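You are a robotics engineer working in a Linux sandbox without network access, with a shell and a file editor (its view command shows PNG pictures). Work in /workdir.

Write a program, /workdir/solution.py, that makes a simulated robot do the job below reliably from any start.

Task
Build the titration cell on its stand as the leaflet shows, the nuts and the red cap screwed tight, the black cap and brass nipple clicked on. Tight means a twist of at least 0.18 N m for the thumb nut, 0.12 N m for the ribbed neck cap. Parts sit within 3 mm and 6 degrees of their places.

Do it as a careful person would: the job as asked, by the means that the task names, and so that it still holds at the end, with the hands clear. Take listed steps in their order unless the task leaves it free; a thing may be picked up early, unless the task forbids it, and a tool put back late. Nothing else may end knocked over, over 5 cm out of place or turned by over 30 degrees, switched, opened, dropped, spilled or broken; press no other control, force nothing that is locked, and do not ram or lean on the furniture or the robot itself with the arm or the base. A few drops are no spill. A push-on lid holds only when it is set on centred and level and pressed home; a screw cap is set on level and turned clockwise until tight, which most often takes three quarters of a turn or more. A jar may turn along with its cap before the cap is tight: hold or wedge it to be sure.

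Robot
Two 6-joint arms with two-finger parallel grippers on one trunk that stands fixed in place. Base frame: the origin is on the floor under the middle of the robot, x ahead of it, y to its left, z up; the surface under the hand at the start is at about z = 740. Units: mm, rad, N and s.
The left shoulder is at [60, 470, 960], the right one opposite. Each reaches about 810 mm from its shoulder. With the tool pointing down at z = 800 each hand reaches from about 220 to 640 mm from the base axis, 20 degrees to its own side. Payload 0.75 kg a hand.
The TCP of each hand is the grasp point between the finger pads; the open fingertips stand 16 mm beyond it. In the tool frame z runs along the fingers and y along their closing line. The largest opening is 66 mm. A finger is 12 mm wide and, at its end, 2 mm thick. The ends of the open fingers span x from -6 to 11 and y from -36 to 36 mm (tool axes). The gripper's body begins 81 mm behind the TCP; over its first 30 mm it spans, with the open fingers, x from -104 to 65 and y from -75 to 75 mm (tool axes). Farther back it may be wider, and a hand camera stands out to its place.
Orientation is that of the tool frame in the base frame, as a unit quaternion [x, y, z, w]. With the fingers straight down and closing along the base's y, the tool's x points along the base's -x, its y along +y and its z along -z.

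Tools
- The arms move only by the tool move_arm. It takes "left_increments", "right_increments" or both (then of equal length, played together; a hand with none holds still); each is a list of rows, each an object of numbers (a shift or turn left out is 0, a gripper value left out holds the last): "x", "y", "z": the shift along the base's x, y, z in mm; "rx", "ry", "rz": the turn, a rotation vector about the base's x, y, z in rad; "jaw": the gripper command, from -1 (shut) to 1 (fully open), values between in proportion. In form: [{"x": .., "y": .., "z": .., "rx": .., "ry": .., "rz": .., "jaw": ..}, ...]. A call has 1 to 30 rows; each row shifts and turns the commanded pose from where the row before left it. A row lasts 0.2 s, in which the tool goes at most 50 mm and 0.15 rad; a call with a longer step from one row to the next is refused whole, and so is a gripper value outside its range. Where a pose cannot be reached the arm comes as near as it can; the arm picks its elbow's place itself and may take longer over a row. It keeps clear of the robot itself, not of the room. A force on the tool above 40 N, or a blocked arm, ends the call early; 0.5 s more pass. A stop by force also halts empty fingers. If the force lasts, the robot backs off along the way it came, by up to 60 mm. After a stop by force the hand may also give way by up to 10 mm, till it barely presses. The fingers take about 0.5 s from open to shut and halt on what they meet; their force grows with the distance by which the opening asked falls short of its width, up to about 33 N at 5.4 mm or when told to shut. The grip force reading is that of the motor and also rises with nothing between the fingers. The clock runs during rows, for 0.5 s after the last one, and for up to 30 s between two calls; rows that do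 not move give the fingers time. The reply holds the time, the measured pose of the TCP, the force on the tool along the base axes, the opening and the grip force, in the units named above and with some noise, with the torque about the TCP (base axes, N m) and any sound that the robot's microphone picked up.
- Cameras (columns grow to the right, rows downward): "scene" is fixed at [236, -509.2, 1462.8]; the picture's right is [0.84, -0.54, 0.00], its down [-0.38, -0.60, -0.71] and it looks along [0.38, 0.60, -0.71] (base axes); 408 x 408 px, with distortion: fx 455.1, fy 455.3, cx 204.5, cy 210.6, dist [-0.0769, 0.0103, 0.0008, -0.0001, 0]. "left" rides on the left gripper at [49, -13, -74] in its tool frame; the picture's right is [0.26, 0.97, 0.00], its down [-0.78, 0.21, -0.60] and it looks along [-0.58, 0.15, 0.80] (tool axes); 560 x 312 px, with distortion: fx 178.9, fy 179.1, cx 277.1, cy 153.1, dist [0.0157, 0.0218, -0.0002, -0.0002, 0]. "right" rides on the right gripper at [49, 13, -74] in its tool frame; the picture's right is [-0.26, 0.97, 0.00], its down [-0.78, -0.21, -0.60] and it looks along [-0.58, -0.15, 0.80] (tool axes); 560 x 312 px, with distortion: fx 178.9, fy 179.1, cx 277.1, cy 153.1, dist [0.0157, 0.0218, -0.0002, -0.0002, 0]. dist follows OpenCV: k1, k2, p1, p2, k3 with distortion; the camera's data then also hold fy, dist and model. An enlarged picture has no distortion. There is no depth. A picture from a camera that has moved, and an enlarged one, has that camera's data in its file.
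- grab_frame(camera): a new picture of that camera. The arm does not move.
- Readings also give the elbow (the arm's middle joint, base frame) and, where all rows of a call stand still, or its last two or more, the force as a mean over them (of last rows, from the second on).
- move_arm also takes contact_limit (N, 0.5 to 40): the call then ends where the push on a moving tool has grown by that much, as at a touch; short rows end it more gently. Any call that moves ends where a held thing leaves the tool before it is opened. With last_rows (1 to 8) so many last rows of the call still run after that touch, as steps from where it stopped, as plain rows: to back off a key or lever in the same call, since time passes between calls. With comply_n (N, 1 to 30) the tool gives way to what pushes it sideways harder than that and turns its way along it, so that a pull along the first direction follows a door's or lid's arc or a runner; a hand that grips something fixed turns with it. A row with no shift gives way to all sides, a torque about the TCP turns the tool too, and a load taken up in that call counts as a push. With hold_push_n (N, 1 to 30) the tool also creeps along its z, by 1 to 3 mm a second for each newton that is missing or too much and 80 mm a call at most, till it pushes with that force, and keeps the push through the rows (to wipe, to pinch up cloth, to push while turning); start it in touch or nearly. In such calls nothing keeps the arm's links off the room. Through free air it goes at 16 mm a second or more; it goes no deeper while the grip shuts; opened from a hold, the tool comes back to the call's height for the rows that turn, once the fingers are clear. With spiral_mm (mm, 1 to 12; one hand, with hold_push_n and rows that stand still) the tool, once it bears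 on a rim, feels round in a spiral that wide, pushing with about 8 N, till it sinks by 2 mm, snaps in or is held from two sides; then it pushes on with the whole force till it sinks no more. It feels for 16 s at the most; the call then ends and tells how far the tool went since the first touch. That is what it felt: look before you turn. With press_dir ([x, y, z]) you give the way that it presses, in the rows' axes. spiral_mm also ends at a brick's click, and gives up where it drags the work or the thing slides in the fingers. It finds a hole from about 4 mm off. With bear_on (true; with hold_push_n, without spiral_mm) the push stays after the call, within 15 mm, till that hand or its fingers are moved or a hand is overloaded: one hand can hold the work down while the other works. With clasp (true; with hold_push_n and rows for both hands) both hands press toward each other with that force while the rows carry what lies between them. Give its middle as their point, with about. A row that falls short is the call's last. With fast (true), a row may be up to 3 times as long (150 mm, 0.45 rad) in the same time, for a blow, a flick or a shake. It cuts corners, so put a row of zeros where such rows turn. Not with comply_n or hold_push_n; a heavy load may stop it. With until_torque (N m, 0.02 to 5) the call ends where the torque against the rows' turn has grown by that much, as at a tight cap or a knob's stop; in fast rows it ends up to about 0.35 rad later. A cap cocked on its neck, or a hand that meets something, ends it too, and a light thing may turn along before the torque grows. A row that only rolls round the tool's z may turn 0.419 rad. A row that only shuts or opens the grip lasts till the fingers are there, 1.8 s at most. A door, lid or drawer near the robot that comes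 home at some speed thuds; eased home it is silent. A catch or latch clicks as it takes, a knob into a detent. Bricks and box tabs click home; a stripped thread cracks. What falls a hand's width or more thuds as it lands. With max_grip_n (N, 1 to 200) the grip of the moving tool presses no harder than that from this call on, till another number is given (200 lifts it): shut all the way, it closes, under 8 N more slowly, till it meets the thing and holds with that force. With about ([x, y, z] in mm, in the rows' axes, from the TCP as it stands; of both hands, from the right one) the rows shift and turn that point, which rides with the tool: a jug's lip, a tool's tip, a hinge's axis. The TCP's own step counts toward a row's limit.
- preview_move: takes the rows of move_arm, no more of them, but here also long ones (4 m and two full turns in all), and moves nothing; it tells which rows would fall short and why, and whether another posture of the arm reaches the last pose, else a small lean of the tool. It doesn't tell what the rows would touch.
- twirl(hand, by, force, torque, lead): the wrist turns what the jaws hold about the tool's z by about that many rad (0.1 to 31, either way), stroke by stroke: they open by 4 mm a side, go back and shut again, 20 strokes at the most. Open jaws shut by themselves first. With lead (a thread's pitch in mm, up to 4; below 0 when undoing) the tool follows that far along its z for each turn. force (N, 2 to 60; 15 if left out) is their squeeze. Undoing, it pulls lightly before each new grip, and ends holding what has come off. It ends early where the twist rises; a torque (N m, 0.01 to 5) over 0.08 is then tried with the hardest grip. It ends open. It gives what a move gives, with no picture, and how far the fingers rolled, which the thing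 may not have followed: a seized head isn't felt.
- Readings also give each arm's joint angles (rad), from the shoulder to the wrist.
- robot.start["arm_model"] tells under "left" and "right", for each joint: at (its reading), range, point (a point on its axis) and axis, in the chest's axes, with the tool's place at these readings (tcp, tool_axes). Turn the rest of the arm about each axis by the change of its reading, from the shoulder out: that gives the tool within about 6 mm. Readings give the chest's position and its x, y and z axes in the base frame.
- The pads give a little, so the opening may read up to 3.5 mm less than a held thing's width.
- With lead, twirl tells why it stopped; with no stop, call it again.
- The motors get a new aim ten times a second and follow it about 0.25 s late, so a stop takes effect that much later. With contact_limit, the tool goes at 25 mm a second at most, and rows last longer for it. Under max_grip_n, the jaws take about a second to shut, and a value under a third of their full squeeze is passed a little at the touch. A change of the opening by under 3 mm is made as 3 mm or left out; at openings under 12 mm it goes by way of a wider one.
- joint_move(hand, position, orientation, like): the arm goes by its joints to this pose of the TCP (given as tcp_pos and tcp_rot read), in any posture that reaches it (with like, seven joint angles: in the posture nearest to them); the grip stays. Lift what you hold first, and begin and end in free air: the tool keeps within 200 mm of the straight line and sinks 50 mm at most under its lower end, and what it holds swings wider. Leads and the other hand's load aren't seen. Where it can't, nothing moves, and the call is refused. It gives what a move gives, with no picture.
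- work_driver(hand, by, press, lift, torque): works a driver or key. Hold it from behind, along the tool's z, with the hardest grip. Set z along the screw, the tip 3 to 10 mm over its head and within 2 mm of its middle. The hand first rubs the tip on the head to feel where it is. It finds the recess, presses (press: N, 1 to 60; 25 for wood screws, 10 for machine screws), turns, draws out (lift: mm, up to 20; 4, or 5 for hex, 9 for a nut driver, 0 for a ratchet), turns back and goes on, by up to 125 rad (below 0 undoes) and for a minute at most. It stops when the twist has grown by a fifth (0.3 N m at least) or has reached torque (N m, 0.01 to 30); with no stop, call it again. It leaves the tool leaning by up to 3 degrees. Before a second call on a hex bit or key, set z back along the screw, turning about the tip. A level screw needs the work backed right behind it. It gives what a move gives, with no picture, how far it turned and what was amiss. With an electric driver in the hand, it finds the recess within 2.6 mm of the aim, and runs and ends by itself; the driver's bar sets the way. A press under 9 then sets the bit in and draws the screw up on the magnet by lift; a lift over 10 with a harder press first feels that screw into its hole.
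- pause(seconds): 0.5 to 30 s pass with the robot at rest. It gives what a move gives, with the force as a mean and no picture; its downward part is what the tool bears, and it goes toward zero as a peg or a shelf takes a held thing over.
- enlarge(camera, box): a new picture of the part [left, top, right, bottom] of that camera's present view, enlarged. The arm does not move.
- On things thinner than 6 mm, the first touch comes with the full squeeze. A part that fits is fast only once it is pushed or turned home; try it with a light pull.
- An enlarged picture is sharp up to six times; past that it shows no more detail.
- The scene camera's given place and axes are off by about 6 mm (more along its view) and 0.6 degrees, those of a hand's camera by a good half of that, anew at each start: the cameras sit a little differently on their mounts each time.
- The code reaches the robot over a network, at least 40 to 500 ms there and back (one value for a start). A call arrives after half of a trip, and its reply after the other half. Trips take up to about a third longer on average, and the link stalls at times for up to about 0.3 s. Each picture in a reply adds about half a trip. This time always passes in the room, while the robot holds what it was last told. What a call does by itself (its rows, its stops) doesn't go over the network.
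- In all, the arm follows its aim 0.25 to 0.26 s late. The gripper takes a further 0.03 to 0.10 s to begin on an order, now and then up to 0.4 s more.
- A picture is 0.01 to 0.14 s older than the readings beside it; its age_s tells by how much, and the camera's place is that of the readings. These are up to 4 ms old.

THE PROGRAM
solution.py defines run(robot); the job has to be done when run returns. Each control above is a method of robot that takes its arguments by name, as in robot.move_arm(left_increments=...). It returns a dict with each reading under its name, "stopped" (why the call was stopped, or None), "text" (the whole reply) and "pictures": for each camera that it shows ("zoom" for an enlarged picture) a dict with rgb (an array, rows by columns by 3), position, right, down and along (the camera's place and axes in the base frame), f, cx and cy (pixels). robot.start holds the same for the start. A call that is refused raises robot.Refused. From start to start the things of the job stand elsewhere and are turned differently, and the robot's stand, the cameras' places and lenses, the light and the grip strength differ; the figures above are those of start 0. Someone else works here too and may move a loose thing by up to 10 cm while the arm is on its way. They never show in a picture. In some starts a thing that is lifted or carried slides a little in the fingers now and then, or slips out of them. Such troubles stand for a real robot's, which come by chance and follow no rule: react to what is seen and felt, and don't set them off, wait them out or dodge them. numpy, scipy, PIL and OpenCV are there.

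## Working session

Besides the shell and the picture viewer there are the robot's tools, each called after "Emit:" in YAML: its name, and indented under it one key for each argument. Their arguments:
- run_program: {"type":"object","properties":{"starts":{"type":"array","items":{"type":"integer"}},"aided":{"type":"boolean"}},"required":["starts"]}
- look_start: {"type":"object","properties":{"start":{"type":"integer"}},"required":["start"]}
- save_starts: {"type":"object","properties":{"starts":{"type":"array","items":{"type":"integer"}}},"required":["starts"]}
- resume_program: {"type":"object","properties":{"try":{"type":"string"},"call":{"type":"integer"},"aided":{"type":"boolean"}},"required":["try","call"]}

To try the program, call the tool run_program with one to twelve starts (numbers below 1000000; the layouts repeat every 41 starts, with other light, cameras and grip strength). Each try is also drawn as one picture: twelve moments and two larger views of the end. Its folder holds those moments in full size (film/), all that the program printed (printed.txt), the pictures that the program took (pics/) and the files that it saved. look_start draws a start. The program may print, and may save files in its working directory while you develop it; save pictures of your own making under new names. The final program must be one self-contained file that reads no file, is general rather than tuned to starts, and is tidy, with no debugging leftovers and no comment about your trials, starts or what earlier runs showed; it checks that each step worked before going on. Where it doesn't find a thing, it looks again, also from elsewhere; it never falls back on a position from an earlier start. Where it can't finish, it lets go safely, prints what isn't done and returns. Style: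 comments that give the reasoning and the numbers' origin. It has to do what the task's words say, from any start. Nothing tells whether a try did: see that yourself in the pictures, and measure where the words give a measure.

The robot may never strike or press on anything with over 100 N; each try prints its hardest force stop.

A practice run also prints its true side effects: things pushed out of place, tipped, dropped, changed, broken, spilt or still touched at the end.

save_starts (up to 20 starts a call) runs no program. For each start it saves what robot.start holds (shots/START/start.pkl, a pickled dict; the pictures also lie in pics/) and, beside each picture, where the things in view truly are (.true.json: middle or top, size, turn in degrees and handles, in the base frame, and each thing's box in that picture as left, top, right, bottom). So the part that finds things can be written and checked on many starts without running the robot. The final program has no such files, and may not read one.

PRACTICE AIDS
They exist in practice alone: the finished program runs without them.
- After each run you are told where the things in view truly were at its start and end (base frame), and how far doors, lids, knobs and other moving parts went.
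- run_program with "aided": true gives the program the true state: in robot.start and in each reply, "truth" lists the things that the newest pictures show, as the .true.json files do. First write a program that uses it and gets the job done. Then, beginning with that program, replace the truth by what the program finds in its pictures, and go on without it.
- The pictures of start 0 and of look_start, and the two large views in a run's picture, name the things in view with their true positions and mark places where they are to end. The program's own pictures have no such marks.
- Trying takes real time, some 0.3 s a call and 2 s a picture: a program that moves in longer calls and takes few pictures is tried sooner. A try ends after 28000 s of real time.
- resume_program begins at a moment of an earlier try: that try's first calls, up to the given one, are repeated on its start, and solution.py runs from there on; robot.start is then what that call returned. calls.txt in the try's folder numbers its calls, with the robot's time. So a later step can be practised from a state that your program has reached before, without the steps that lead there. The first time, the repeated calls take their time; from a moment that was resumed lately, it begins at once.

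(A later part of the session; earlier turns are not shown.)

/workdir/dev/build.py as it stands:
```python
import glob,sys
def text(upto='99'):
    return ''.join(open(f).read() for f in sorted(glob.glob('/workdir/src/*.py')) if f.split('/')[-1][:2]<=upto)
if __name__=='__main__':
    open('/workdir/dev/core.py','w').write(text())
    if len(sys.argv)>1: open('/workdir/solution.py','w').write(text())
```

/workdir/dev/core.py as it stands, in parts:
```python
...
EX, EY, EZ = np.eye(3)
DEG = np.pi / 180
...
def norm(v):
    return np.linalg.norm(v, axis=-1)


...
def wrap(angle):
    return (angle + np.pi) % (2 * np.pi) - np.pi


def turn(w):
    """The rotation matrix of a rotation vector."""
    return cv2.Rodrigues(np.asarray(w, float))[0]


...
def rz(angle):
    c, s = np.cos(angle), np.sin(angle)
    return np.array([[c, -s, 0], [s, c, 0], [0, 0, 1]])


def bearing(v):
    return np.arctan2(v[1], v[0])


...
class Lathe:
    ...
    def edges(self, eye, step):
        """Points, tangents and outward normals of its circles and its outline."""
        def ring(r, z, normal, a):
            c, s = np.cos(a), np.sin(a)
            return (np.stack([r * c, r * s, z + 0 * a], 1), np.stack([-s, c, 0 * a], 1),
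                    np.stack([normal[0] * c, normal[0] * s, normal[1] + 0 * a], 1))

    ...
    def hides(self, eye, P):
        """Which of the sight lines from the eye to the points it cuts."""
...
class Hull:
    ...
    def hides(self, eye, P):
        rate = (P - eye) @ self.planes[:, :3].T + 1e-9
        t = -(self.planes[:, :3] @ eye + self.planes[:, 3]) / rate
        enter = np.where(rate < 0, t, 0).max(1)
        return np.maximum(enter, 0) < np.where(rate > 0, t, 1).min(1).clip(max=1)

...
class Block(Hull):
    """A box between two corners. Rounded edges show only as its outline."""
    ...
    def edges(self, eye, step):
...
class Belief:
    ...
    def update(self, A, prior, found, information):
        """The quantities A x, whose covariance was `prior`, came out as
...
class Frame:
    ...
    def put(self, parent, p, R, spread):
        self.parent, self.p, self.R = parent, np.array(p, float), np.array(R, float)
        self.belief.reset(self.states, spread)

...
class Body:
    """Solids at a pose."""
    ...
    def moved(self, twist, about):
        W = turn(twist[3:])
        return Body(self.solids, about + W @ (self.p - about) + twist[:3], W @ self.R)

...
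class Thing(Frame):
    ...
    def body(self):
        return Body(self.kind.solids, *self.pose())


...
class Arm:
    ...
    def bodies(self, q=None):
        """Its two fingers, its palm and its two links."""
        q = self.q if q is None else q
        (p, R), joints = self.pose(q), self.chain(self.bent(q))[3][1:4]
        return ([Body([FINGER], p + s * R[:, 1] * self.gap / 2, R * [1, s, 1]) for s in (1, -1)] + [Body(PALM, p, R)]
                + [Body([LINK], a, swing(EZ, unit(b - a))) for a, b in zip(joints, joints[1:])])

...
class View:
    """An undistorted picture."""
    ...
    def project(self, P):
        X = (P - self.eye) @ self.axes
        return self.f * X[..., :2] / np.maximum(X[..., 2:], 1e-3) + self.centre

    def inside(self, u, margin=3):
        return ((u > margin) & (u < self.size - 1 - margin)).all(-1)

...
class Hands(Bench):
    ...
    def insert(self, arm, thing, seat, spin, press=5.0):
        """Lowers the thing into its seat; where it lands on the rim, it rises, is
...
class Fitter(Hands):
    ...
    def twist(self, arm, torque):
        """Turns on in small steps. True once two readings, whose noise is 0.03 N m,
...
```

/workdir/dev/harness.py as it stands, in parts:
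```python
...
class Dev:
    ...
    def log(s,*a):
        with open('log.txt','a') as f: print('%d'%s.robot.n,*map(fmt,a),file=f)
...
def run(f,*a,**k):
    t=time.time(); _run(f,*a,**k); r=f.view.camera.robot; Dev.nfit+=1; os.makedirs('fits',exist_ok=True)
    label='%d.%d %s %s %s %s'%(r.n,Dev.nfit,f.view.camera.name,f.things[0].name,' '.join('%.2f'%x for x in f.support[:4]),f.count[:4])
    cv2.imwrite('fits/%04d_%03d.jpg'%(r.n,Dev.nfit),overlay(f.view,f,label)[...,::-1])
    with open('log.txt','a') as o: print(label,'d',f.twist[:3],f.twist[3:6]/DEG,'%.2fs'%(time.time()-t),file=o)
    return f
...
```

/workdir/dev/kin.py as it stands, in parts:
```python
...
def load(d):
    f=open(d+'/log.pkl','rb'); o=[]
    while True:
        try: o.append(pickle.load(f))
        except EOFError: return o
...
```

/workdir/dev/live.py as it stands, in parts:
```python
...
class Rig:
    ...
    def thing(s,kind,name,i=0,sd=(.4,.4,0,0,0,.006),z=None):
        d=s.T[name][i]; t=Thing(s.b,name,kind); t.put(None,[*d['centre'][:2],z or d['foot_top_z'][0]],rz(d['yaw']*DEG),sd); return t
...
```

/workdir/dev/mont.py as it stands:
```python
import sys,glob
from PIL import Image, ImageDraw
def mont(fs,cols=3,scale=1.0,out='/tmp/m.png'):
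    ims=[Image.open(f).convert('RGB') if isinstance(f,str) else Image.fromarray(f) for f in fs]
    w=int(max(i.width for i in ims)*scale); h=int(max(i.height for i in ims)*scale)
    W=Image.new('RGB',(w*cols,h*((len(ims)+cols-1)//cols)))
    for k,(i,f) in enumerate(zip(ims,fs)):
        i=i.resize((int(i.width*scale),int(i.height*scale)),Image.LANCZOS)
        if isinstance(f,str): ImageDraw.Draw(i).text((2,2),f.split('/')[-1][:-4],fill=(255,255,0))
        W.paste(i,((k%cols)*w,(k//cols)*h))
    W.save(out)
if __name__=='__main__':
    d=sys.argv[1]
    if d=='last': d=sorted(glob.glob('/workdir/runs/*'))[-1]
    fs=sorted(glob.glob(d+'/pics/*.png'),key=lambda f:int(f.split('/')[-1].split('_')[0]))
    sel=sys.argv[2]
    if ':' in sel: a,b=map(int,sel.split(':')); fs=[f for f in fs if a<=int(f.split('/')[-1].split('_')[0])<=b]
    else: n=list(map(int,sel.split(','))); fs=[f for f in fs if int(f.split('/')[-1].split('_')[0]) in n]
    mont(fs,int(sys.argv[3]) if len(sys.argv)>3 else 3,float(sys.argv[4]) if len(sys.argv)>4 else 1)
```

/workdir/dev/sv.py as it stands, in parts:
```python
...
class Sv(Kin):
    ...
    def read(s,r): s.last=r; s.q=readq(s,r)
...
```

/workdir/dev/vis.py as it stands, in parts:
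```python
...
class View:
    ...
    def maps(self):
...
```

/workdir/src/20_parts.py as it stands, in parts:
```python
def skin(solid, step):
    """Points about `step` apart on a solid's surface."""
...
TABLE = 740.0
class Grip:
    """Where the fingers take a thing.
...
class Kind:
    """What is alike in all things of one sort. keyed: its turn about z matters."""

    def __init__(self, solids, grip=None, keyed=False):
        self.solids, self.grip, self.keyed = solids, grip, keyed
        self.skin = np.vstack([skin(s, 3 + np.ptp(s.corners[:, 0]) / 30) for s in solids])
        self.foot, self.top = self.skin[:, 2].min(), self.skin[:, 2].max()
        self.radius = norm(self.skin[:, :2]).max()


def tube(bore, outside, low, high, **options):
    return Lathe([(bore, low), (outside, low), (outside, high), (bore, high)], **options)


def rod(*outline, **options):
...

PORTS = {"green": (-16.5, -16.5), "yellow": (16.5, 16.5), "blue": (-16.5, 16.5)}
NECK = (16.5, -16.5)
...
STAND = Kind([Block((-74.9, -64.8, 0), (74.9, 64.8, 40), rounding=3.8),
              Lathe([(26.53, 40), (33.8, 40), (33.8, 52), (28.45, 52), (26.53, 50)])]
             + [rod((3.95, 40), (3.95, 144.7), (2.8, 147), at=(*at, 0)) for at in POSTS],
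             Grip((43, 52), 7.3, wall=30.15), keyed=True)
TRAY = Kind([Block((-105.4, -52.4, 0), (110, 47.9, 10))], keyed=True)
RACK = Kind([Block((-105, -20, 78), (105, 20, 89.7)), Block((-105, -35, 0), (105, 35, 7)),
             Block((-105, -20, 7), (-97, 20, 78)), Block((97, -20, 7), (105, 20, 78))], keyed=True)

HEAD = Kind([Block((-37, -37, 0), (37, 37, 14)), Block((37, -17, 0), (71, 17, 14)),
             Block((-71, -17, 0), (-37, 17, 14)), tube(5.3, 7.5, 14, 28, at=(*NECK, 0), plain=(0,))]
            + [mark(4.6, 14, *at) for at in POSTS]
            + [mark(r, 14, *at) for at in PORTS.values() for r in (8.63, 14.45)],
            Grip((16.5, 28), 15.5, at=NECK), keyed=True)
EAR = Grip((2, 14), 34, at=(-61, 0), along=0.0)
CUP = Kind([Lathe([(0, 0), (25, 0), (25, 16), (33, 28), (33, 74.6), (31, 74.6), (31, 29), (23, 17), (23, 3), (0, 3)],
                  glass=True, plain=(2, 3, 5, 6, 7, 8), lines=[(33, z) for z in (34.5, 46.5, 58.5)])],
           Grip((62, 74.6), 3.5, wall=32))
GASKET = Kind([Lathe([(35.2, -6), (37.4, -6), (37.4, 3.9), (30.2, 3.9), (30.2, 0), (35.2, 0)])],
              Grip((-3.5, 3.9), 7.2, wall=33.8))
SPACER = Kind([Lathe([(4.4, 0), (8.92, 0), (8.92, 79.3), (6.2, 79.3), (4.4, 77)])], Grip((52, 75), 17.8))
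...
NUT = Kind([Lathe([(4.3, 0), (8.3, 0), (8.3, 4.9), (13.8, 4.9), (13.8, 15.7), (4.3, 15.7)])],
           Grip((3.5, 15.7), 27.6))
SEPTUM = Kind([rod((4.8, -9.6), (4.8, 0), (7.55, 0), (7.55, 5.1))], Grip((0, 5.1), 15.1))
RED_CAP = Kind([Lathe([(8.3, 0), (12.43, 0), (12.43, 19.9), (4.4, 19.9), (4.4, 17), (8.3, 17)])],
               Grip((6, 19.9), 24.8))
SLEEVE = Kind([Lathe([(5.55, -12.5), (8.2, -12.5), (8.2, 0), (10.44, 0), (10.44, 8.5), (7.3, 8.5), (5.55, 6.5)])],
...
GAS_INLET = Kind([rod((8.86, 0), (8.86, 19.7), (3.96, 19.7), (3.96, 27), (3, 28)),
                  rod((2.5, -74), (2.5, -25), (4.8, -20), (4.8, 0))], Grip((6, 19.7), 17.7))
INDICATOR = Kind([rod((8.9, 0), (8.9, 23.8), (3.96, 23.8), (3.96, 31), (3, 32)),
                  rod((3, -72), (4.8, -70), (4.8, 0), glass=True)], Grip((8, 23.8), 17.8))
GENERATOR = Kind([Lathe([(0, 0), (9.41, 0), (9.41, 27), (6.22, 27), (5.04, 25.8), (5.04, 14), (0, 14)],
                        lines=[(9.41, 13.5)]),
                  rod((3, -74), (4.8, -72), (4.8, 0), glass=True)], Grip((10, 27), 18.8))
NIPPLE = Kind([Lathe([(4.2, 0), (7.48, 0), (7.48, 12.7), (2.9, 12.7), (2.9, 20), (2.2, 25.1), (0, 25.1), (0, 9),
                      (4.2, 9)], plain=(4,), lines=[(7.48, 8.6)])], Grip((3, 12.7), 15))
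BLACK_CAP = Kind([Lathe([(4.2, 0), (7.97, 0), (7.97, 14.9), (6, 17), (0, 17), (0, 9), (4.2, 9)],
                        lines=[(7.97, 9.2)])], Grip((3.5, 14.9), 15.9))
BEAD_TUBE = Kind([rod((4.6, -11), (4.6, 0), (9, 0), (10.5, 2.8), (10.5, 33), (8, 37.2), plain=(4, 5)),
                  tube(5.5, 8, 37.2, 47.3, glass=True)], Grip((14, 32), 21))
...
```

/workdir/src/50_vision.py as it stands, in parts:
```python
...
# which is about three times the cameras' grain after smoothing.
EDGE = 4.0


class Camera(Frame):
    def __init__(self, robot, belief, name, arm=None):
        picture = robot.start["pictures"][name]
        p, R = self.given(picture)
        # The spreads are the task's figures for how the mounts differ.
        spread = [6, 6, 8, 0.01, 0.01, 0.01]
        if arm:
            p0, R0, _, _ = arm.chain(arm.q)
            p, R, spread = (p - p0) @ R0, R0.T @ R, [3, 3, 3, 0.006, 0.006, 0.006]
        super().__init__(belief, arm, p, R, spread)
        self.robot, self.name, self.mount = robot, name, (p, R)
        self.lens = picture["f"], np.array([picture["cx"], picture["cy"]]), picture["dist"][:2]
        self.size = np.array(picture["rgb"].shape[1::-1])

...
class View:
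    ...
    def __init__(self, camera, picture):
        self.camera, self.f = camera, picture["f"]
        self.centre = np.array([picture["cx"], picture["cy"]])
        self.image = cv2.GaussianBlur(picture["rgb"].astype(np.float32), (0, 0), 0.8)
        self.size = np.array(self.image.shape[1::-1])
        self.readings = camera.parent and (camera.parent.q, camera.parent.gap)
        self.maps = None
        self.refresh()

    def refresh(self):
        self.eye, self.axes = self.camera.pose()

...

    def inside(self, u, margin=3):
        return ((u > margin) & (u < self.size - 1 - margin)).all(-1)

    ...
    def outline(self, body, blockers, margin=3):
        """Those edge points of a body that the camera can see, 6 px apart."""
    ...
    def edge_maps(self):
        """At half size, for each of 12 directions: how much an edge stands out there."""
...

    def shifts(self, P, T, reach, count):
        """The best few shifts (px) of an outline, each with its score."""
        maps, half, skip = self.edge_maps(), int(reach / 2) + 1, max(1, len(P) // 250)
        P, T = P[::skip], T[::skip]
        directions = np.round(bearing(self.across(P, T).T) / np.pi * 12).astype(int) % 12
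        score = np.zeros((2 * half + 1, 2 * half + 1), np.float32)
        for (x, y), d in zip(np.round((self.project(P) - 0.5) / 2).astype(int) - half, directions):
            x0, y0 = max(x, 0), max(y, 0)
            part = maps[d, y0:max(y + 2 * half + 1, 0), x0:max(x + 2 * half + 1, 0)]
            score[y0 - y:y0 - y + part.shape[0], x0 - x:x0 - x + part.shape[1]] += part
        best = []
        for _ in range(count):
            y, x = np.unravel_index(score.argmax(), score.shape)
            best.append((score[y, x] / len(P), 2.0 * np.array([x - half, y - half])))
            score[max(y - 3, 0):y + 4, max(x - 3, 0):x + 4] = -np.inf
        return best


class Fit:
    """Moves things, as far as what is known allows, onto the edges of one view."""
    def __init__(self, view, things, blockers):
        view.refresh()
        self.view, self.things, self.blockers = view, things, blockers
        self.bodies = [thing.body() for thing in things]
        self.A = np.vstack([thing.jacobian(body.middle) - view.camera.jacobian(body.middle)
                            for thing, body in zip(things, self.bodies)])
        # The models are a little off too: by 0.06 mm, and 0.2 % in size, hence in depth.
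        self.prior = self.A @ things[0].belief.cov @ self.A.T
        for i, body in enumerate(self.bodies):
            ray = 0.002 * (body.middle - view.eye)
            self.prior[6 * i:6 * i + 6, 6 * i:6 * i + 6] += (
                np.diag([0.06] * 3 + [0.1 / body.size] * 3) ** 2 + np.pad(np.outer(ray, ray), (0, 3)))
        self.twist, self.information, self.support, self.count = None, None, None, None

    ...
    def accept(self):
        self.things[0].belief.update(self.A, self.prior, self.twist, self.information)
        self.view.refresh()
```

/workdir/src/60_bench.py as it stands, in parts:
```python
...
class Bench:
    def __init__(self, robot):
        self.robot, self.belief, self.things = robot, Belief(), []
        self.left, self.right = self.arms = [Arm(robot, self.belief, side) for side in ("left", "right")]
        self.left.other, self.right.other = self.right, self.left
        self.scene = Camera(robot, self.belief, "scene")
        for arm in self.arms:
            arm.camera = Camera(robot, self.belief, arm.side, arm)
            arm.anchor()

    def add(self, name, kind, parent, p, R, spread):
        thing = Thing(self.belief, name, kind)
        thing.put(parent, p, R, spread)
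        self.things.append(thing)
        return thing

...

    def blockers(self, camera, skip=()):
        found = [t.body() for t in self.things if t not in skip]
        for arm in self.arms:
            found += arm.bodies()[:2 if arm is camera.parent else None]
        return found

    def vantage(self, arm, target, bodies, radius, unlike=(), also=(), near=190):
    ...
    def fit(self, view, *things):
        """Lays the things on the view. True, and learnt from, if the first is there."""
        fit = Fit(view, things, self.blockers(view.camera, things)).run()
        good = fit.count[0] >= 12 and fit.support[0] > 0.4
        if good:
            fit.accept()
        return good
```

View /tmp/m.png

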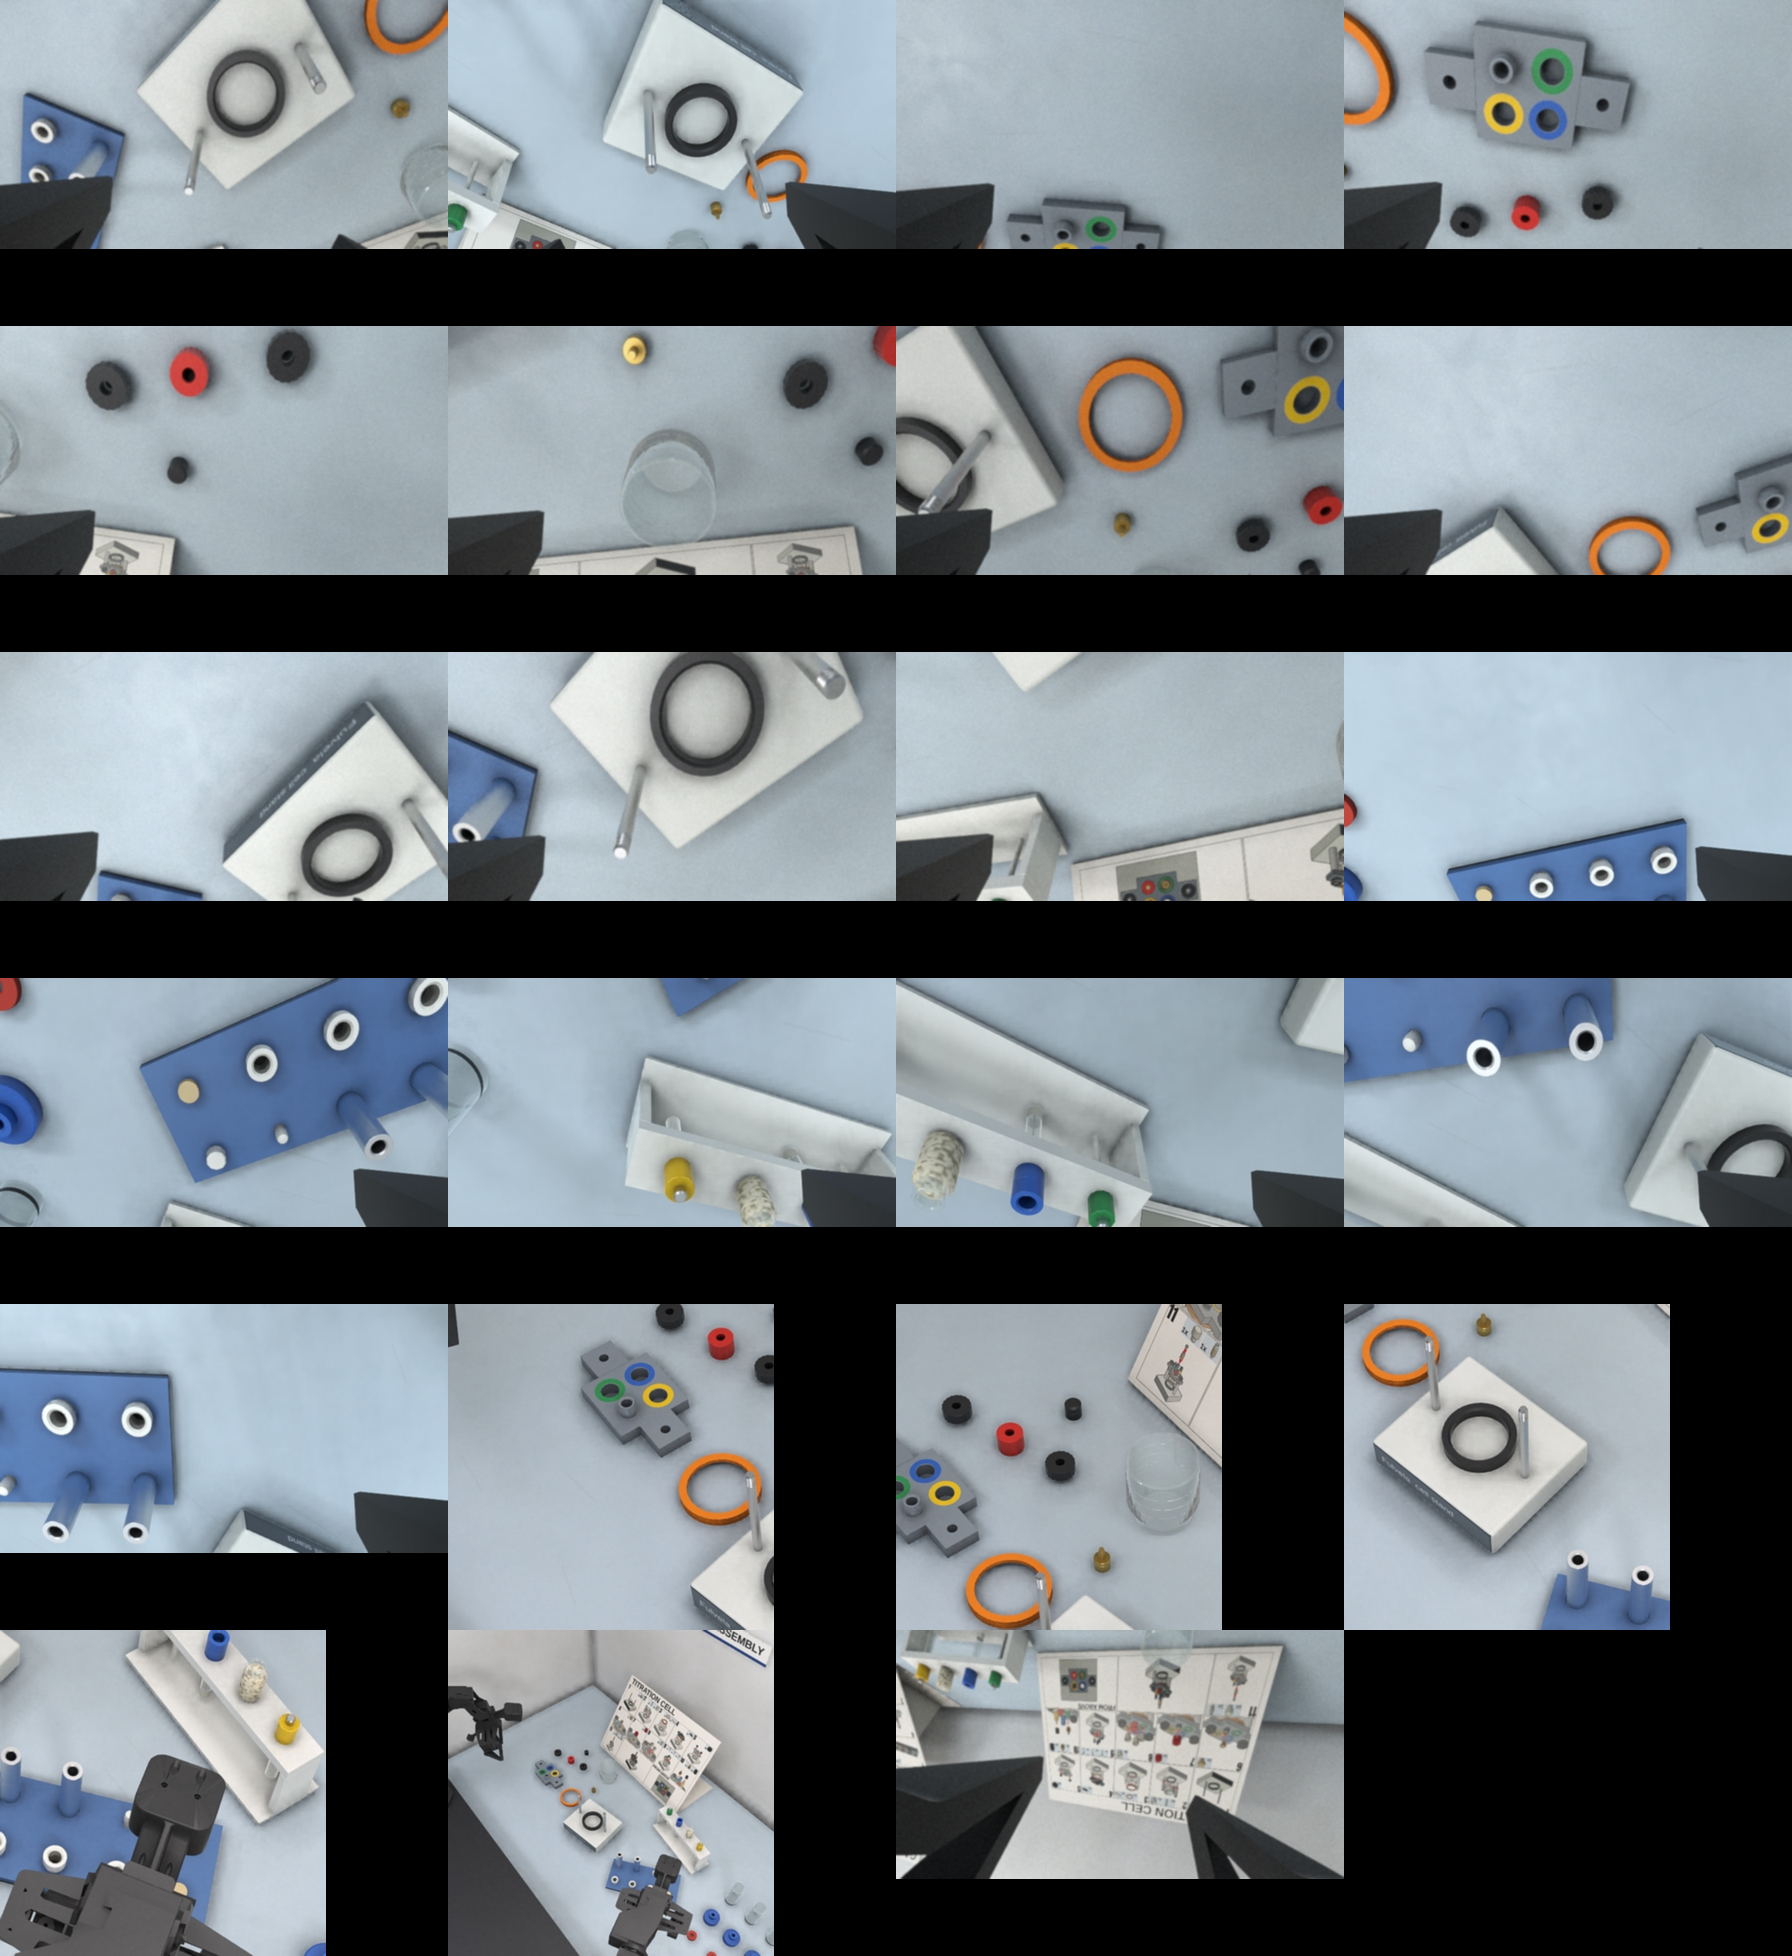

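```bash
cd /workdir; cat > dev/sur.py <<'E'
import sys; sys.path.insert(0,'/workdir/dev')
import build; open('/workdir/dev/core.py','w').write(build.text())
from aid import *
import glob
class Cam:
    def __init__(s,name): s.name=name; s.parent=None
def views(d):
    V,T=pickle.load(open(d+'/views.pkl','rb')); out=[]
    for v in V:
        w=View.__new__(View); w.__dict__.update(v); w.image=w.image.astype(np.float32); w.size=np.array(w.image.shape[1::-1]); w.maps=None; w.camera=Cam(v['cam']); out.append(w)
    return out,T
E
python3 - <<'E'
import sys; sys.path.insert(0,'/workdir/dev')
from sur import *
np.set_printoptions(precision=2,suppress=True,linewidth=220)
a=np.linspace(0,6.28,20)[:,None]; ring=lambda r,z,x=0,y=0:np.hstack([x+r*np.cos(a),y+r*np.sin(a),z+0*a])
probes={'orange':('gasket',ring(33.8,3.9)),'black':('stand',ring(31,52)),'white':('stand',ring(45,40)),'yellow':('head',ring(11.5,14,16.5,16.5)),'blue':('tray',ring(12,10)),'ind':('ind',ring(3,12)),'gas':('gas',ring(3,8)),'gen':('gen',ring(3,12)),'grey':('head',ring(8,14,55,0))}
res={k:[] for k in probes}; tabs=[]
for d in sorted(glob.glob('/workdir/runs/036_*')):
    V,T=views(d)
    for v in V:
        if v.tag not in('survey','scene'): continue
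        tab=np.median(v.image.reshape(-1,3),0); tabs.append(np.r_[tab,np.log(tab[0]/tab[1]),np.log(tab[2]/tab[1])])
        for k,(n,P) in probes.items():
            P=P@T[n][1].T+T[n][0]; u=v.project(P)
            if v.inside(u).all() and not any(b.hides(v.eye,P).any() for b in v.hands):
                c=np.median(v.image[u[:,1].astype(int),u[:,0].astype(int)],0); l=np.log((c+10)/(tab+10)); res[k].append(np.r_[l[0]-l[1],l[2]-l[1],l.mean()])
print('table',*np.percentile(tabs,[2,50,98],0))
for k,r in res.items(): print(k,len(r),*np.percentile(r,[3,15,50,85,97],0))
from mont import mont
ims=[]
for d in sorted(glob.glob('/workdir/runs/036_*')):
    V,T=views(d); v=V[-1]; im=v.image.clip(0,255).astype(np.uint8).copy()
    for x,col in ((680,(255,0,0)),(700,(0,255,0)),(720,(0,0,255))):
        for u in v.project(np.array([[x,y,740] for y in range(-300,400,10)])): cv2.circle(im,tuple(u.astype(int)),1,col,-1)
    ims.append(im)
    v=V[-2]; im=v.image.clip(0,255).astype(np.uint8).copy()
    for y in (-100,100,300):
      for u in v.project(np.array([[700+.3*h,y,740+h] for h in range(0,330,15)])): cv2.circle(im,tuple(u.astype(int)),1,(255,0,0),-1)
    ims.append(im)
mont(ims[0::2][:6]+ims[1::2][:3],3,1)
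E
```

```text
table [108.81 117.59 119.47  -0.18  -0.08] [153.19 161.31 161.19  -0.04  -0.  ] [199.09 206.37 205.29   0.05   0.1 ]
orange 24 [ 0.03 -1.02 -0.78] [ 0.05 -0.99 -0.51] [ 0.23 -0.21 -0.31] [ 0.63 -0.   -0.05] [ 0.64  0.01 -0.02]
black 19 [ 0.04 -0.06 -1.11] [ 0.04 -0.05 -1.04] [ 0.05 -0.02 -0.86] [ 0.06 -0.01 -0.08] [ 0.07  0.   -0.  ]
white 16 [ 0.04 -0.06 -0.05] [ 0.04 -0.06 -0.  ] [ 0.05 -0.05  0.07] [ 0.05 -0.04  0.09] [ 0.06 -0.04  0.1 ]
yellow 28 [-0.   -1.43 -0.44] [ 0.01 -1.36 -0.42] [ 0.23 -1.09 -0.35] [ 0.25 -0.13 -0.2 ] [ 0.25  0.   -0.19]
blue 28 [-0.22  0.24 -0.47] [-0.21  0.25 -0.46] [-0.19  0.28 -0.39] [-0.17  0.29 -0.31] [-0.13  0.31 -0.25]
ind 19 [ 0.04 -1.29 -0.53] [ 0.1  -1.24 -0.51] [ 0.22 -1.07 -0.45] [ 0.24 -0.2   0.03] [ 0.25 -0.05  0.44]
gas 19 [-0.7  -0.49 -0.92] [-0.68 -0.47 -0.83] [-0.61 -0.43 -0.76] [-0.47 -0.38 -0.65] [ 0.04 -0.05  0.09]
gen 22 [-0.39 -0.03 -0.74] [-0.37  0.41 -0.71] [-0.33  0.5  -0.67] [-0.22  0.55 -0.46] [0.05 0.55 0.03]
grey 35 [-0.01  0.   -0.57] [ 0.    0.   -0.34] [ 0.01  0.01 -0.27] [ 0.02  0.02 -0.17] [ 0.02  0.02 -0.14]
```

View /tmp/m.png

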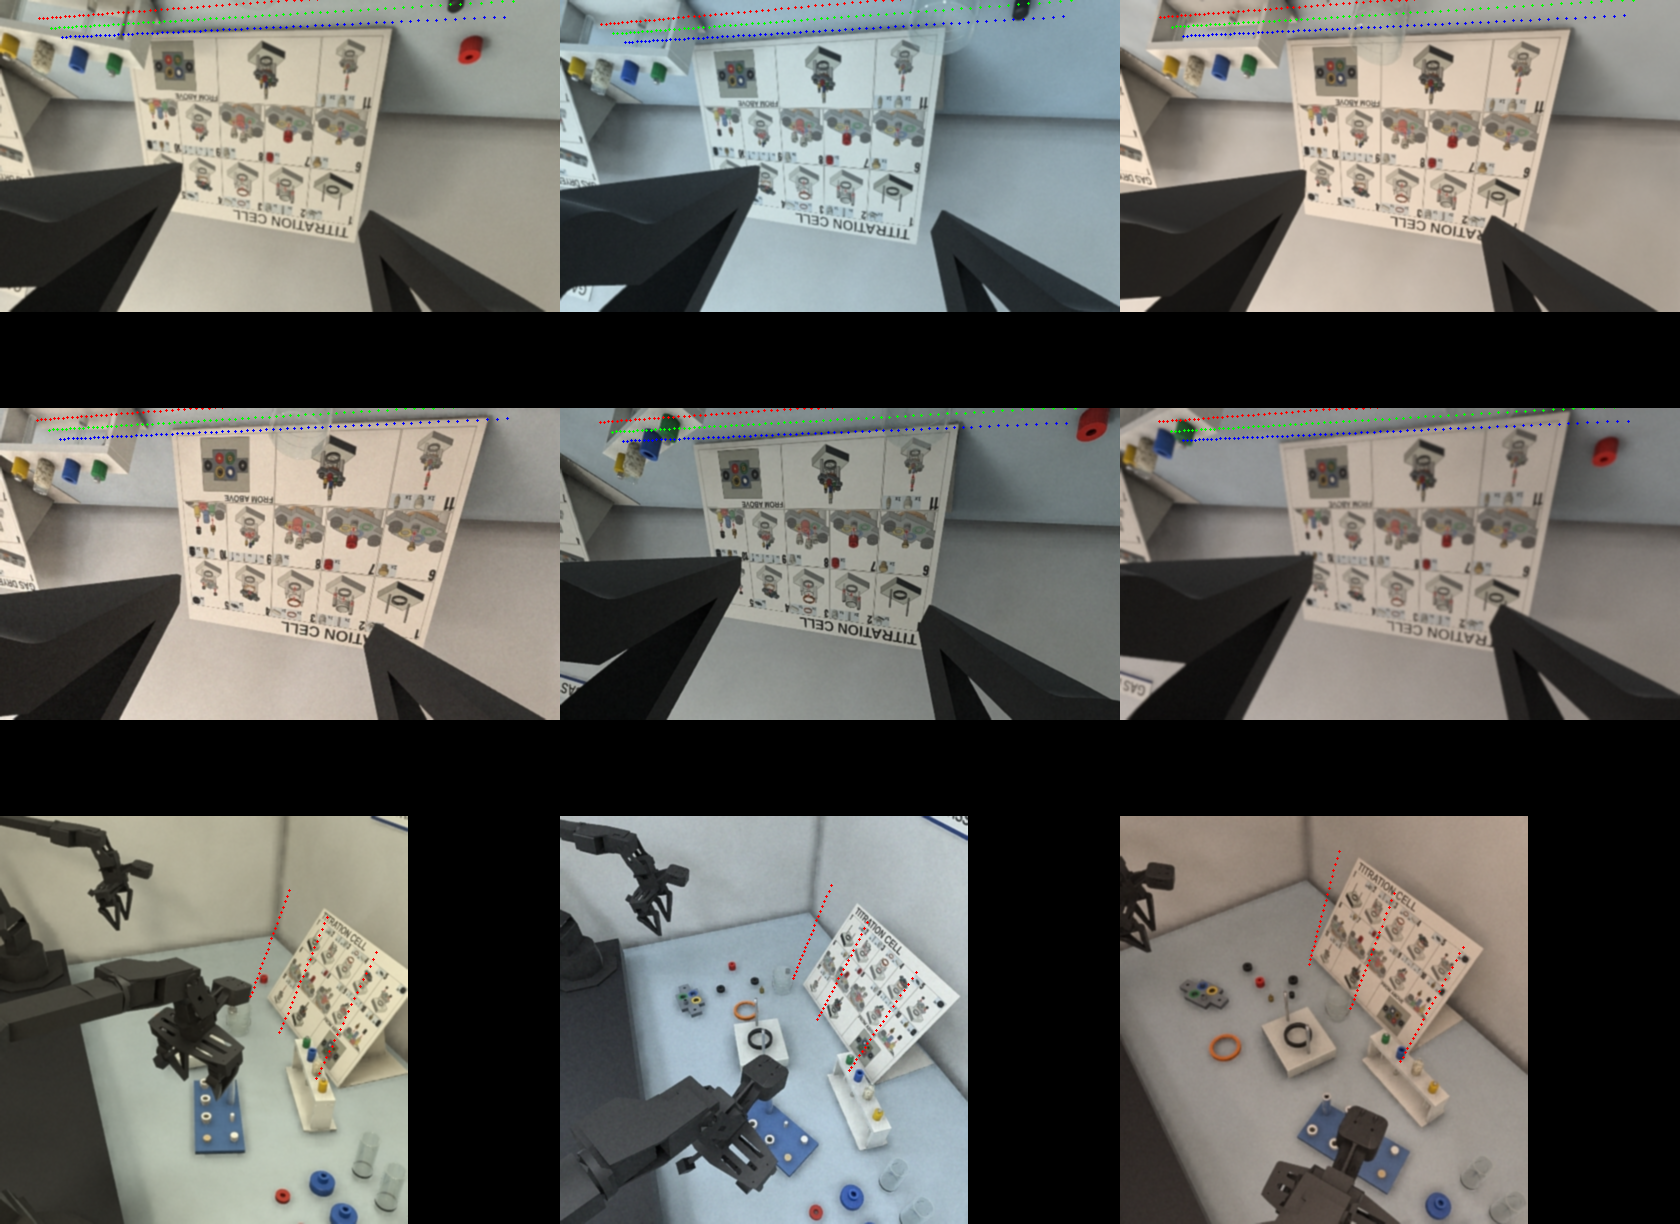

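```bash
cd /workdir; python3 - <<'E'
import re
p='src/20_parts.py'; s=open(p).read()
s=s.replace('''    """What is alike in all things of one sort. keyed: its turn about z matters."""

    def __init__(self, solids, grip=None, keyed=False):
        self.solids, self.grip, self.keyed = solids, grip, keyed
        self.skin = np.vstack([skin(s, 3 + np.ptp(s.corners[:, 0]) / 30) for s in solids])
        self.foot, self.top = self.skin[:, 2].min(), self.skin[:, 2].max()
        self.radius = norm(self.skin[:, :2]).max()
''','''    """What is alike in all things of one sort.

    colour: what catches the eye on it, if anything does.  patch: the middle and
    radius of that, if it is not the whole.  keyed: its turn about z matters.
    """

    def __init__(self, solids, grip=None, colour=None, patch=None, keyed=False):
        self.solids, self.grip, self.colour, self.keyed = solids, grip, colour, keyed
        self.skin = np.vstack([skin(s, 3 + np.ptp(s.corners[:, 0]) / 30) for s in solids])
        self.foot, self.top = self.skin[:, 2].min(), self.skin[:, 2].max()
        self.radius = norm(self.skin[:, :2]).max()
        self.patch = np.array(patch or (0, 0, (self.foot + self.top) / 2, self.radius))
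''')
s=s.replace('''PORTS = {''','''# Colours as View.tints measures them against the bench top.
BLACK, BLUE, BRASS = (0.05, -0.03, -0.42), (-0.19, 0.28, -0.16), (0.27, -0.72, -0.18)
ORANGE, RED, YELLOW = (0.63, -1.0, -0.12), (1.05, 0.0, -0.25), (0.24, -1.22, -0.17)

PORTS = {''')
s=s.replace('Grip((43, 52), 7.3, wall=30.15), keyed=True)','Grip((43, 52), 7.3, wall=30.15), BLACK, (0, 0, 47, 40), keyed=True)')
s=s.replace('(110, 47.9, 10))], keyed=True)','(110, 47.9, 10))], None, BLUE, (0, 0, 10, 70), keyed=True)')
s=s.replace('Block((97, -20, 7), (105, 20, 78))], keyed=True)','Block((97, -20, 7), (105, 20, 78))],\n            None, YELLOW, (75, 0, 102, 12), keyed=True)      # its patch is the indicator in it')
s=s.replace('at=NECK), keyed=True)','at=NECK), YELLOW, (*PORTS["yellow"], 14, 18), keyed=True)')
s=s.replace('Grip((-3.5, 3.9), 7.2, wall=33.8))','Grip((-3.5, 3.9), 7.2, wall=33.8), ORANGE, (0, 0, 0, 45))')
s=s.replace('Grip((3.5, 15.7), 27.6))','Grip((3.5, 15.7), 27.6), BLACK)')
s=s.replace('Grip((6, 19.9), 24.8))','Grip((6, 19.9), 24.8), RED)')
s=s.replace('Grip((3, 12.7), 15))','Grip((3, 12.7), 15), BRASS)')
s=s.replace('Grip((3.5, 14.9), 15.9))','Grip((3.5, 14.9), 15.9), BLACK)')
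open(p,'w').write(s)

p='src/50_vision.py'; s=open(p).read()
s=s.replace('''        self.readings = camera.parent and (camera.parent.q, camera.parent.gap)
        self.maps = None
''','''        self.hands = [body for arm in camera.arms for body in arm.bodies()[:2 if arm is camera.parent else None]]
        self.maps = None
''')
s=s.replace('''    def __init__(self, robot, belief, name, arm=None):
''','''    def __init__(self, robot, belief, name, arms, arm=None):
''').replace('self.robot, self.name, self.mount = robot, name, (p, R)','self.robot, self.name, self.arms, self.mount = robot, name, arms, (p, R)')
s=s.replace('''    def inside(self, u''','''    def hit(self, u, z):
        """Where the sight line through a pixel comes down to the height z."""
        ray = self.axes @ np.r_[(u - self.centre) / self.f, 1]
        return self.eye + ray * (z - self.eye[2]) / min(ray[2], -0.1)

    def scale(self):
        """Pixels to a mm on the bench."""
        return self.f / norm(self.hit(self.size / 2, TABLE) - self.eye)

    def inside(self, u''')
s=s.replace('''    def shifts(self''','''    def tints(self):
        """Red and blue against green, and brightness (of less weight: it goes with
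        the light), as logarithms of their ratios to the bench top. That takes out
        the camera's cast; the top is the pale thing that fills most of a view."""
        ratios = np.log((self.image + 10) / (np.percentile(self.image, 70, (0, 1)) + 10))
        return ratios @ np.array([[1, -1, 0], [0, -1, 1], [0.133, 0.133, 0.133]], np.float32).T

    def blobs(self, colour, radius, blockers):
        """Strength and pixel of patches about so wide, apart from the blockers,
        that have this colour or, with no colour given, any edges."""
        if colour is None:
            mask = self.edge_maps().max(0).clip(0)
        else:
            mask = (norm(self.tints()[::2, ::2] - colour) < 0.45 * norm(colour)).astype(np.float32)
        v, u = np.mgrid[0:mask.shape[0]:2, 0:mask.shape[1]:2]
        rays = np.c_[(2 * np.c_[u.ravel(), v.ravel()] - self.centre) / self.f, np.ones(u.size)] @ self.axes.T
        P = self.eye + rays * (TABLE - self.eye[2]) / np.minimum(rays[:, 2:], -0.1)
        taken = ((P[:, :2] < BENCH[0]) | (P[:, :2] > BENCH[1])).any(1)
        for blocker in blockers:
            taken |= blocker.hides(self.eye, P)
        taken = cv2.dilate(taken.reshape(u.shape).astype(np.uint8), np.ones((3, 3)))
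        mask = mask * (1 - cv2.resize(taken, mask.shape[::-1]))
        size = radius * self.scale() / 2
        inner, outer = (cv2.GaussianBlur(mask, (0, 0), k * size, borderType=cv2.BORDER_CONSTANT) for k in (0.7, 1.6))
        strength = inner - outer
        tops = np.argwhere((strength == cv2.dilate(strength, np.ones((7, 7)))) & (strength > 0.015))
        return [(strength[y, x], 2.0 * np.array([x, y])) for y, x in tops]

    def shifts(self''')
s=s.replace('''        view.refresh()
        self.view, self.things''','''        self.view, self.things''')
s=s.replace('''EDGE = 4.0
''','''EDGE = 4.0
# The corners of the part of the bench that the hands can work on.
BENCH = (230, -330), (790, 560)
''')
open(p,'w').write(s)

p='src/60_bench.py'; s=open(p).read()
s=s.replace('Camera(robot, self.belief, "scene")','Camera(robot, self.belief, "scene", self.arms)').replace('Camera(robot, self.belief, arm.side, arm)','Camera(robot, self.belief, arm.side, self.arms, arm)')
s=s.replace('''    def blockers(self, camera, skip=()):
        found = [t.body() for t in self.things if t not in skip]
        for arm in self.arms:
            found += arm.bodies()[:2 if arm is camera.parent else None]
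        return found
''','''    def blockers(self, view, skip=()):
        return view.hands + [t.body() for t in self.things if t not in skip]
''')
s=s.replace('''        fit = Fit(view, things, self.blockers(view.camera, things)).run()
''','''        view.refresh()
        fit = Fit(view, things, self.blockers(view, things)).run()
''')
open(p,'w').write(s)
p='src/50_vision.py'; s=open(p).read()
s=s.replace('''self.twist, self.information)
        self.view.refresh()
''','''self.twist, self.information)
''')
open(p,'w').write(s)
E
cat > src/70_find.py <<'E'


# ----------------------------------------------------------------------------
# Finding things whose place is not known.
# ----------------------------------------------------------------------------

class Finder(Bench):
    def match(self, thing, family, view, pixel, rests):
        """How well the thing, resting in one of these ways and with its patch near
        the pixel, can be made to fit: a share of its outline, and the pose."""
        kind, blockers, guesses = thing.kind, self.blockers(view, family), []
        patch, reach = kind.patch[:3], (6 + 0.5 * kind.patch[3]) * view.scale()
        for rest in rests:
            # A turn by one step moves the outline by 7 px, the width of an edge in the maps.
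            size = norm((kind.skin - patch) @ rest[:2].T).max() * view.scale()
            turns = int(2 * np.pi * size / 7) if kind.keyed or abs(rest[2, 2]) < 0.9 else 1
            height = TABLE - ((kind.skin - patch) @ rest[2]).min()
            for R in (rz(2 * np.pi * i / turns) @ rest for i in range(turns)):
                P, T = view.outline(Body(kind.solids, view.hit(pixel, height) - R @ patch, R), [], -reach)
                for score, shift in view.shifts(P, T, reach, 1) if len(P) > 7 else ():
                    guesses.append((score * len(P) ** 0.5, view.hit(pixel + shift, height) - R @ patch, R))
        best, tried = (0.0, None), []
        for _, p, R in sorted(guesses, key=lambda guess: -guess[0]):
            if len(tried) < 3 and all(abs(R - other).max() > 0.15 for other in tried):
                tried.append(R)
                thing.put(None, p, R, [4, 4, 1, 0.01, 0.01, 0.04])
                fit = Fit(view, family, blockers).run(1)
                whole = sum(len(view.outline(body, [], -np.inf)[0]) for body in fit.bodies)
                found = fit.bodies[0].moved(fit.twist[:6], fit.bodies[0].middle)
                share = fit.support @ fit.count / (fit.count.sum() + 0.4 * (whole - fit.count.sum()))
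                if share > best[0]:
                    best = share, (np.r_[found.p[:2], p[2]], turn(EZ * fit.twist[5]) @ R)
        return best

    def pick_out(self, thing, family, views, rests):
        """The best match among the likeliest patches of some views."""
        blobs = [(strength, view, pixel) for view in views for strength, pixel in view.blobs(
            thing.kind.colour, thing.kind.patch[3], self.blockers(view, family))]
        best = 0.0, None
        for strength, view, pixel in sorted(blobs, key=lambda blob: -blob[0])[:6]:
            m = self.match(thing, family, view, pixel, rests)
            self.log("  blob", thing.name, strength, views.index(view), m[0], m[1] and m[1][0], m[1] and bearing(m[1][1][:, 0]) / DEG)
            best = max(best, m, key=lambda match: match[0])
        return best
E
cat > /tmp/t.py <<'E'
import sys; sys.path.insert(0,'/workdir/dev')
from sur import *
import harness; Fit.run=harness._run
class G(Finder):
    def __init__(s): s.belief=Belief(); s.things=[]
    def log(s,*a):
        if len(sys.argv)>2: print(*map(fmt,a))
Cam.jacobian=lambda c,about: 0
for d in sorted(glob.glob('/workdir/runs/036_start'+sys.argv[1])):
    V,T=views(d); g=G(); S=[v for v in V if v.tag=='survey']; print(d); t0=time.time()
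    for name,kind in (('stand',STAND),('tray',TRAY),('rack',RACK),('head',HEAD),('gasket',GASKET),('red',RED_CAP),('nut0',NUT),('nut1',NUT),('black',BLACK_CAP),('nipple',NIPPLE),('cup',CUP)):
        t=g.add(name,kind,None,[0,0,0],np.eye(3),[0]*6); fam=[t]; t1=time.time()
        if name=='tray': fam+=[g.add(n,k,t,[x,y,4-k.foot],np.eye(3),[.5,.5,.2,.015,.015,0]) for n,(k,x,y) in TRAYP.items()]
        if name=='rack': fam+=[g.add(n,k,t,[x,0,89.7],np.eye(3),[.6,.6,.2,.01,.01,0]) for n,k,x in (('gas',GAS_INLET,-75),('gen',GENERATOR,-25),('bead',BEAD_TUBE,25),('ind',INDICATOR,75))]
        if name=='stand':
            for v in V[:2]:
                q,pose=g.pick_out(t,fam,[v],[np.eye(3)]); print('  raw %.2f'%q,pose and (pose[0]-T[name][0],int(wrap(bearing(pose[1][:,0])-bearing(T[name][1][:,0]))/DEG)),end='')
            t.put(None,*T[name],[0]*6); print(); continue
        q,pose=g.pick_out(t,fam,S,[np.eye(3)])
        if pose: t.put(None,*pose,[0]*6)
        print('  %s %.2f'%(name,q),pose and (pose[0]-T[name][0] if name in T else pose[0])[:2],'%d'%(wrap(bearing(pose[1][:,0])-bearing(T[name][1][:,0]))/DEG) if pose and kind.keyed else '','%.0fs'%(time.time()-t1),end=';')
    print()
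E
python3 /tmp/t.py 3 v
```

```text
/workdir/runs/036_start3
  blob stand 0.14 0 0.71 [468.   77.1 740. ] 99.93
  blob stand 0.13 0 0.71 [468.   77.1 740. ] 99.93
  blob stand 0.05 0 0.22 [659.9 177.8 740. ] 7.32
  blob stand 0.03 0 0.23 [475.3 210.4 740. ] 79.50
  blob stand 0.03 0 0.28 [474.7 162.1 740. ] -110.20
  blob stand 0.03 0 0.28 [434.  -85.3 740. ] 10.60
  raw 0.71 (array([-0., -5.,  0.]), -179)  blob stand 0.17 0 0.64 [462.1  70.2 740. ] 98.05
  blob stand 0.04 0 0.29 [417.6  19.8 740. ] 177.33
  blob stand 0.02 0 0.24 [631.2 -21.5 740. ] 48.48
  raw 0.64 (array([ -5.9, -11.9,   0. ]), 178)
  blob tray 0.41 10 0.62 [ 471.5 -165.6  740. ] -54.38
  blob tray 0.40 14 0.55 [ 471.8 -168.1  740. ] -54.35
  blob tray 0.34 13 0.39 [ 471.3 -165.7  740. ] -54.43
  blob tray 0.21 9 0.51 [ 471.9 -166.6  740. ] -54.38
  blob tray 0.16 7 0.13 [ 459.9 -105.   740. ] 45.52
  blob tray 0.06 11 0.17 [ 554.9 -188.8  740. ] 172.60
  tray 0.62 [1.4 1.4] 0 3s;  blob rack 0.49 11 0.50 [ 651.6 -143.9  740. ] -97.66
  blob rack 0.26 4 0.16 [485.7 188.8 740. ] 129.84
  blob rack 0.24 1 0.16 [505.9 326.5 740. ] -138.23
  blob rack 0.23 4 0.16 [532.3 326.5 740. ] -175.99
  blob rack 0.21 1 0.22 [507.5 357.4 740. ] -127.56
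  blob rack 0.20 4 0.16 [477.2 248.4 740. ] 100.46
  rack 0.50 [2.6 4.6] 0 6s;  blob head 0.20 4 0.47 [481.  368.1 740. ] -91.61
  blob head 0.19 1 0.72 [481.1 368.5 740. ] -91.76
  blob head 0.18 4 0.26 [481.7 231.2 740. ] 134.68
  blob head 0.16 5 0.52 [481.7 367.8 740. ] -91.96
  blob head 0.16 1 0.26 [479.7 258.2 740. ] 90.13
  blob head 0.15 1 0.24 [488.2 258.7 740. ] -81.05
  head 0.72 [-1.9  0.5] 0 3s;  blob gasket 0.11 4 0.73 [482.6 230.8 746. ] -0.00
  blob gasket 0.10 1 0.49 [482.4 231.2 746. ] -0.00
  blob gasket 0.08 5 0.65 [482.8 230.5 746. ] -0.00
  gasket 0.73 [-0.4 -0.2]  1s;  blob red 0.49 4 0.71 [583.8 369.7 740. ] -0.00
  blob red 0.45 1 0.72 [583.8 369.7 740. ] 0.00
  blob red 0.43 2 0.75 [583.3 369.9 740. ] 0.00
  blob red 0.43 3 0.35 [583.2 370.2 740. ] 0.00
  blob red 0.10 8 0.43 [753.8  15.1 740. ] 0.00
  red 0.75 [583.3 369.9]  1s;  blob nut0 0.50 2 0.67 [599.9 314.  740. ] -0.00
  blob nut0 0.48 2 0.72 [565.6 432.3 740. ] -0.00
  blob nut0 0.48 3 0.74 [600.  314.5 740. ] 0.00
  blob nut0 0.45 1 0.64 [565.9 432.2 740. ] -0.00
  blob nut0 0.45 4 0.63 [600.  313.8 740. ] 0.00
  blob nut0 0.44 1 0.68 [600.1 314.  740. ] 0.00
  nut0 0.74 [600.  314.5]  1s;  blob nut1 0.48 2 0.72 [565.6 432.3 740. ] -0.00
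  blob nut1 0.45 1 0.64 [565.9 432.2 740. ] -0.00
  blob nut1 0.41 3 0.38 [649.5 366.6 740. ] -0.00
  blob nut1 0.35 2 0.36 [652.7 365.7 740. ] 0.00
  blob nut1 0.20 4 0.32 [649.1 361.5 740. ] 0.00
  blob nut1 0.19 6 0.20 [438.3 161.3 740. ] -0.00
  nut1 0.72 [565.6 432.3]  1s;  blob black 0.54 2 0.59 [653.3 365.3 740. ] 0.00
  blob black 0.52 3 0.61 [653.3 365.7 740. ] -0.00
  blob black 0.40 4 0.33 [641.9 362.1 740. ] 0.00
  blob black 0.29 6 0.00 None None
  blob black 0.28 3 0.46 [728.7 195.6 740. ] -0.00
  blob black 0.28 3 0.28 [746.7 215.5 740. ] -0.00
  black 0.61 [653.3 365.7]  0s;  blob nipple 0.54 3 0.65 [564.4 204.6 740. ] 0.00
  blob nipple 0.44 4 0.75 [564.2 204.1 740. ] -0.00
  blob nipple 0.09 8 0.47 [762.2  34.  740. ] -0.00
  nipple 0.75 [564.2 204.1]  0s;  blob cup 0.14 2 0.28 [725.5 333.  740. ] -0.00
  blob cup 0.12 3 0.32 [723.5 337.4 740. ] 0.02
  blob cup 0.12 8 0.32 [703.6  49.1 740. ] 0.00
  blob cup 0.10 8 0.31 [708.7 149.8 740. ] -0.01
  blob cup 0.08 3 0.21 [720.4 158.3 740. ] 0.00
  blob cup 0.08 12 0.14 [664.9  38.2 740. ] 0.00
  cup 0.32 [ 79.5 122.4]  1s;
```

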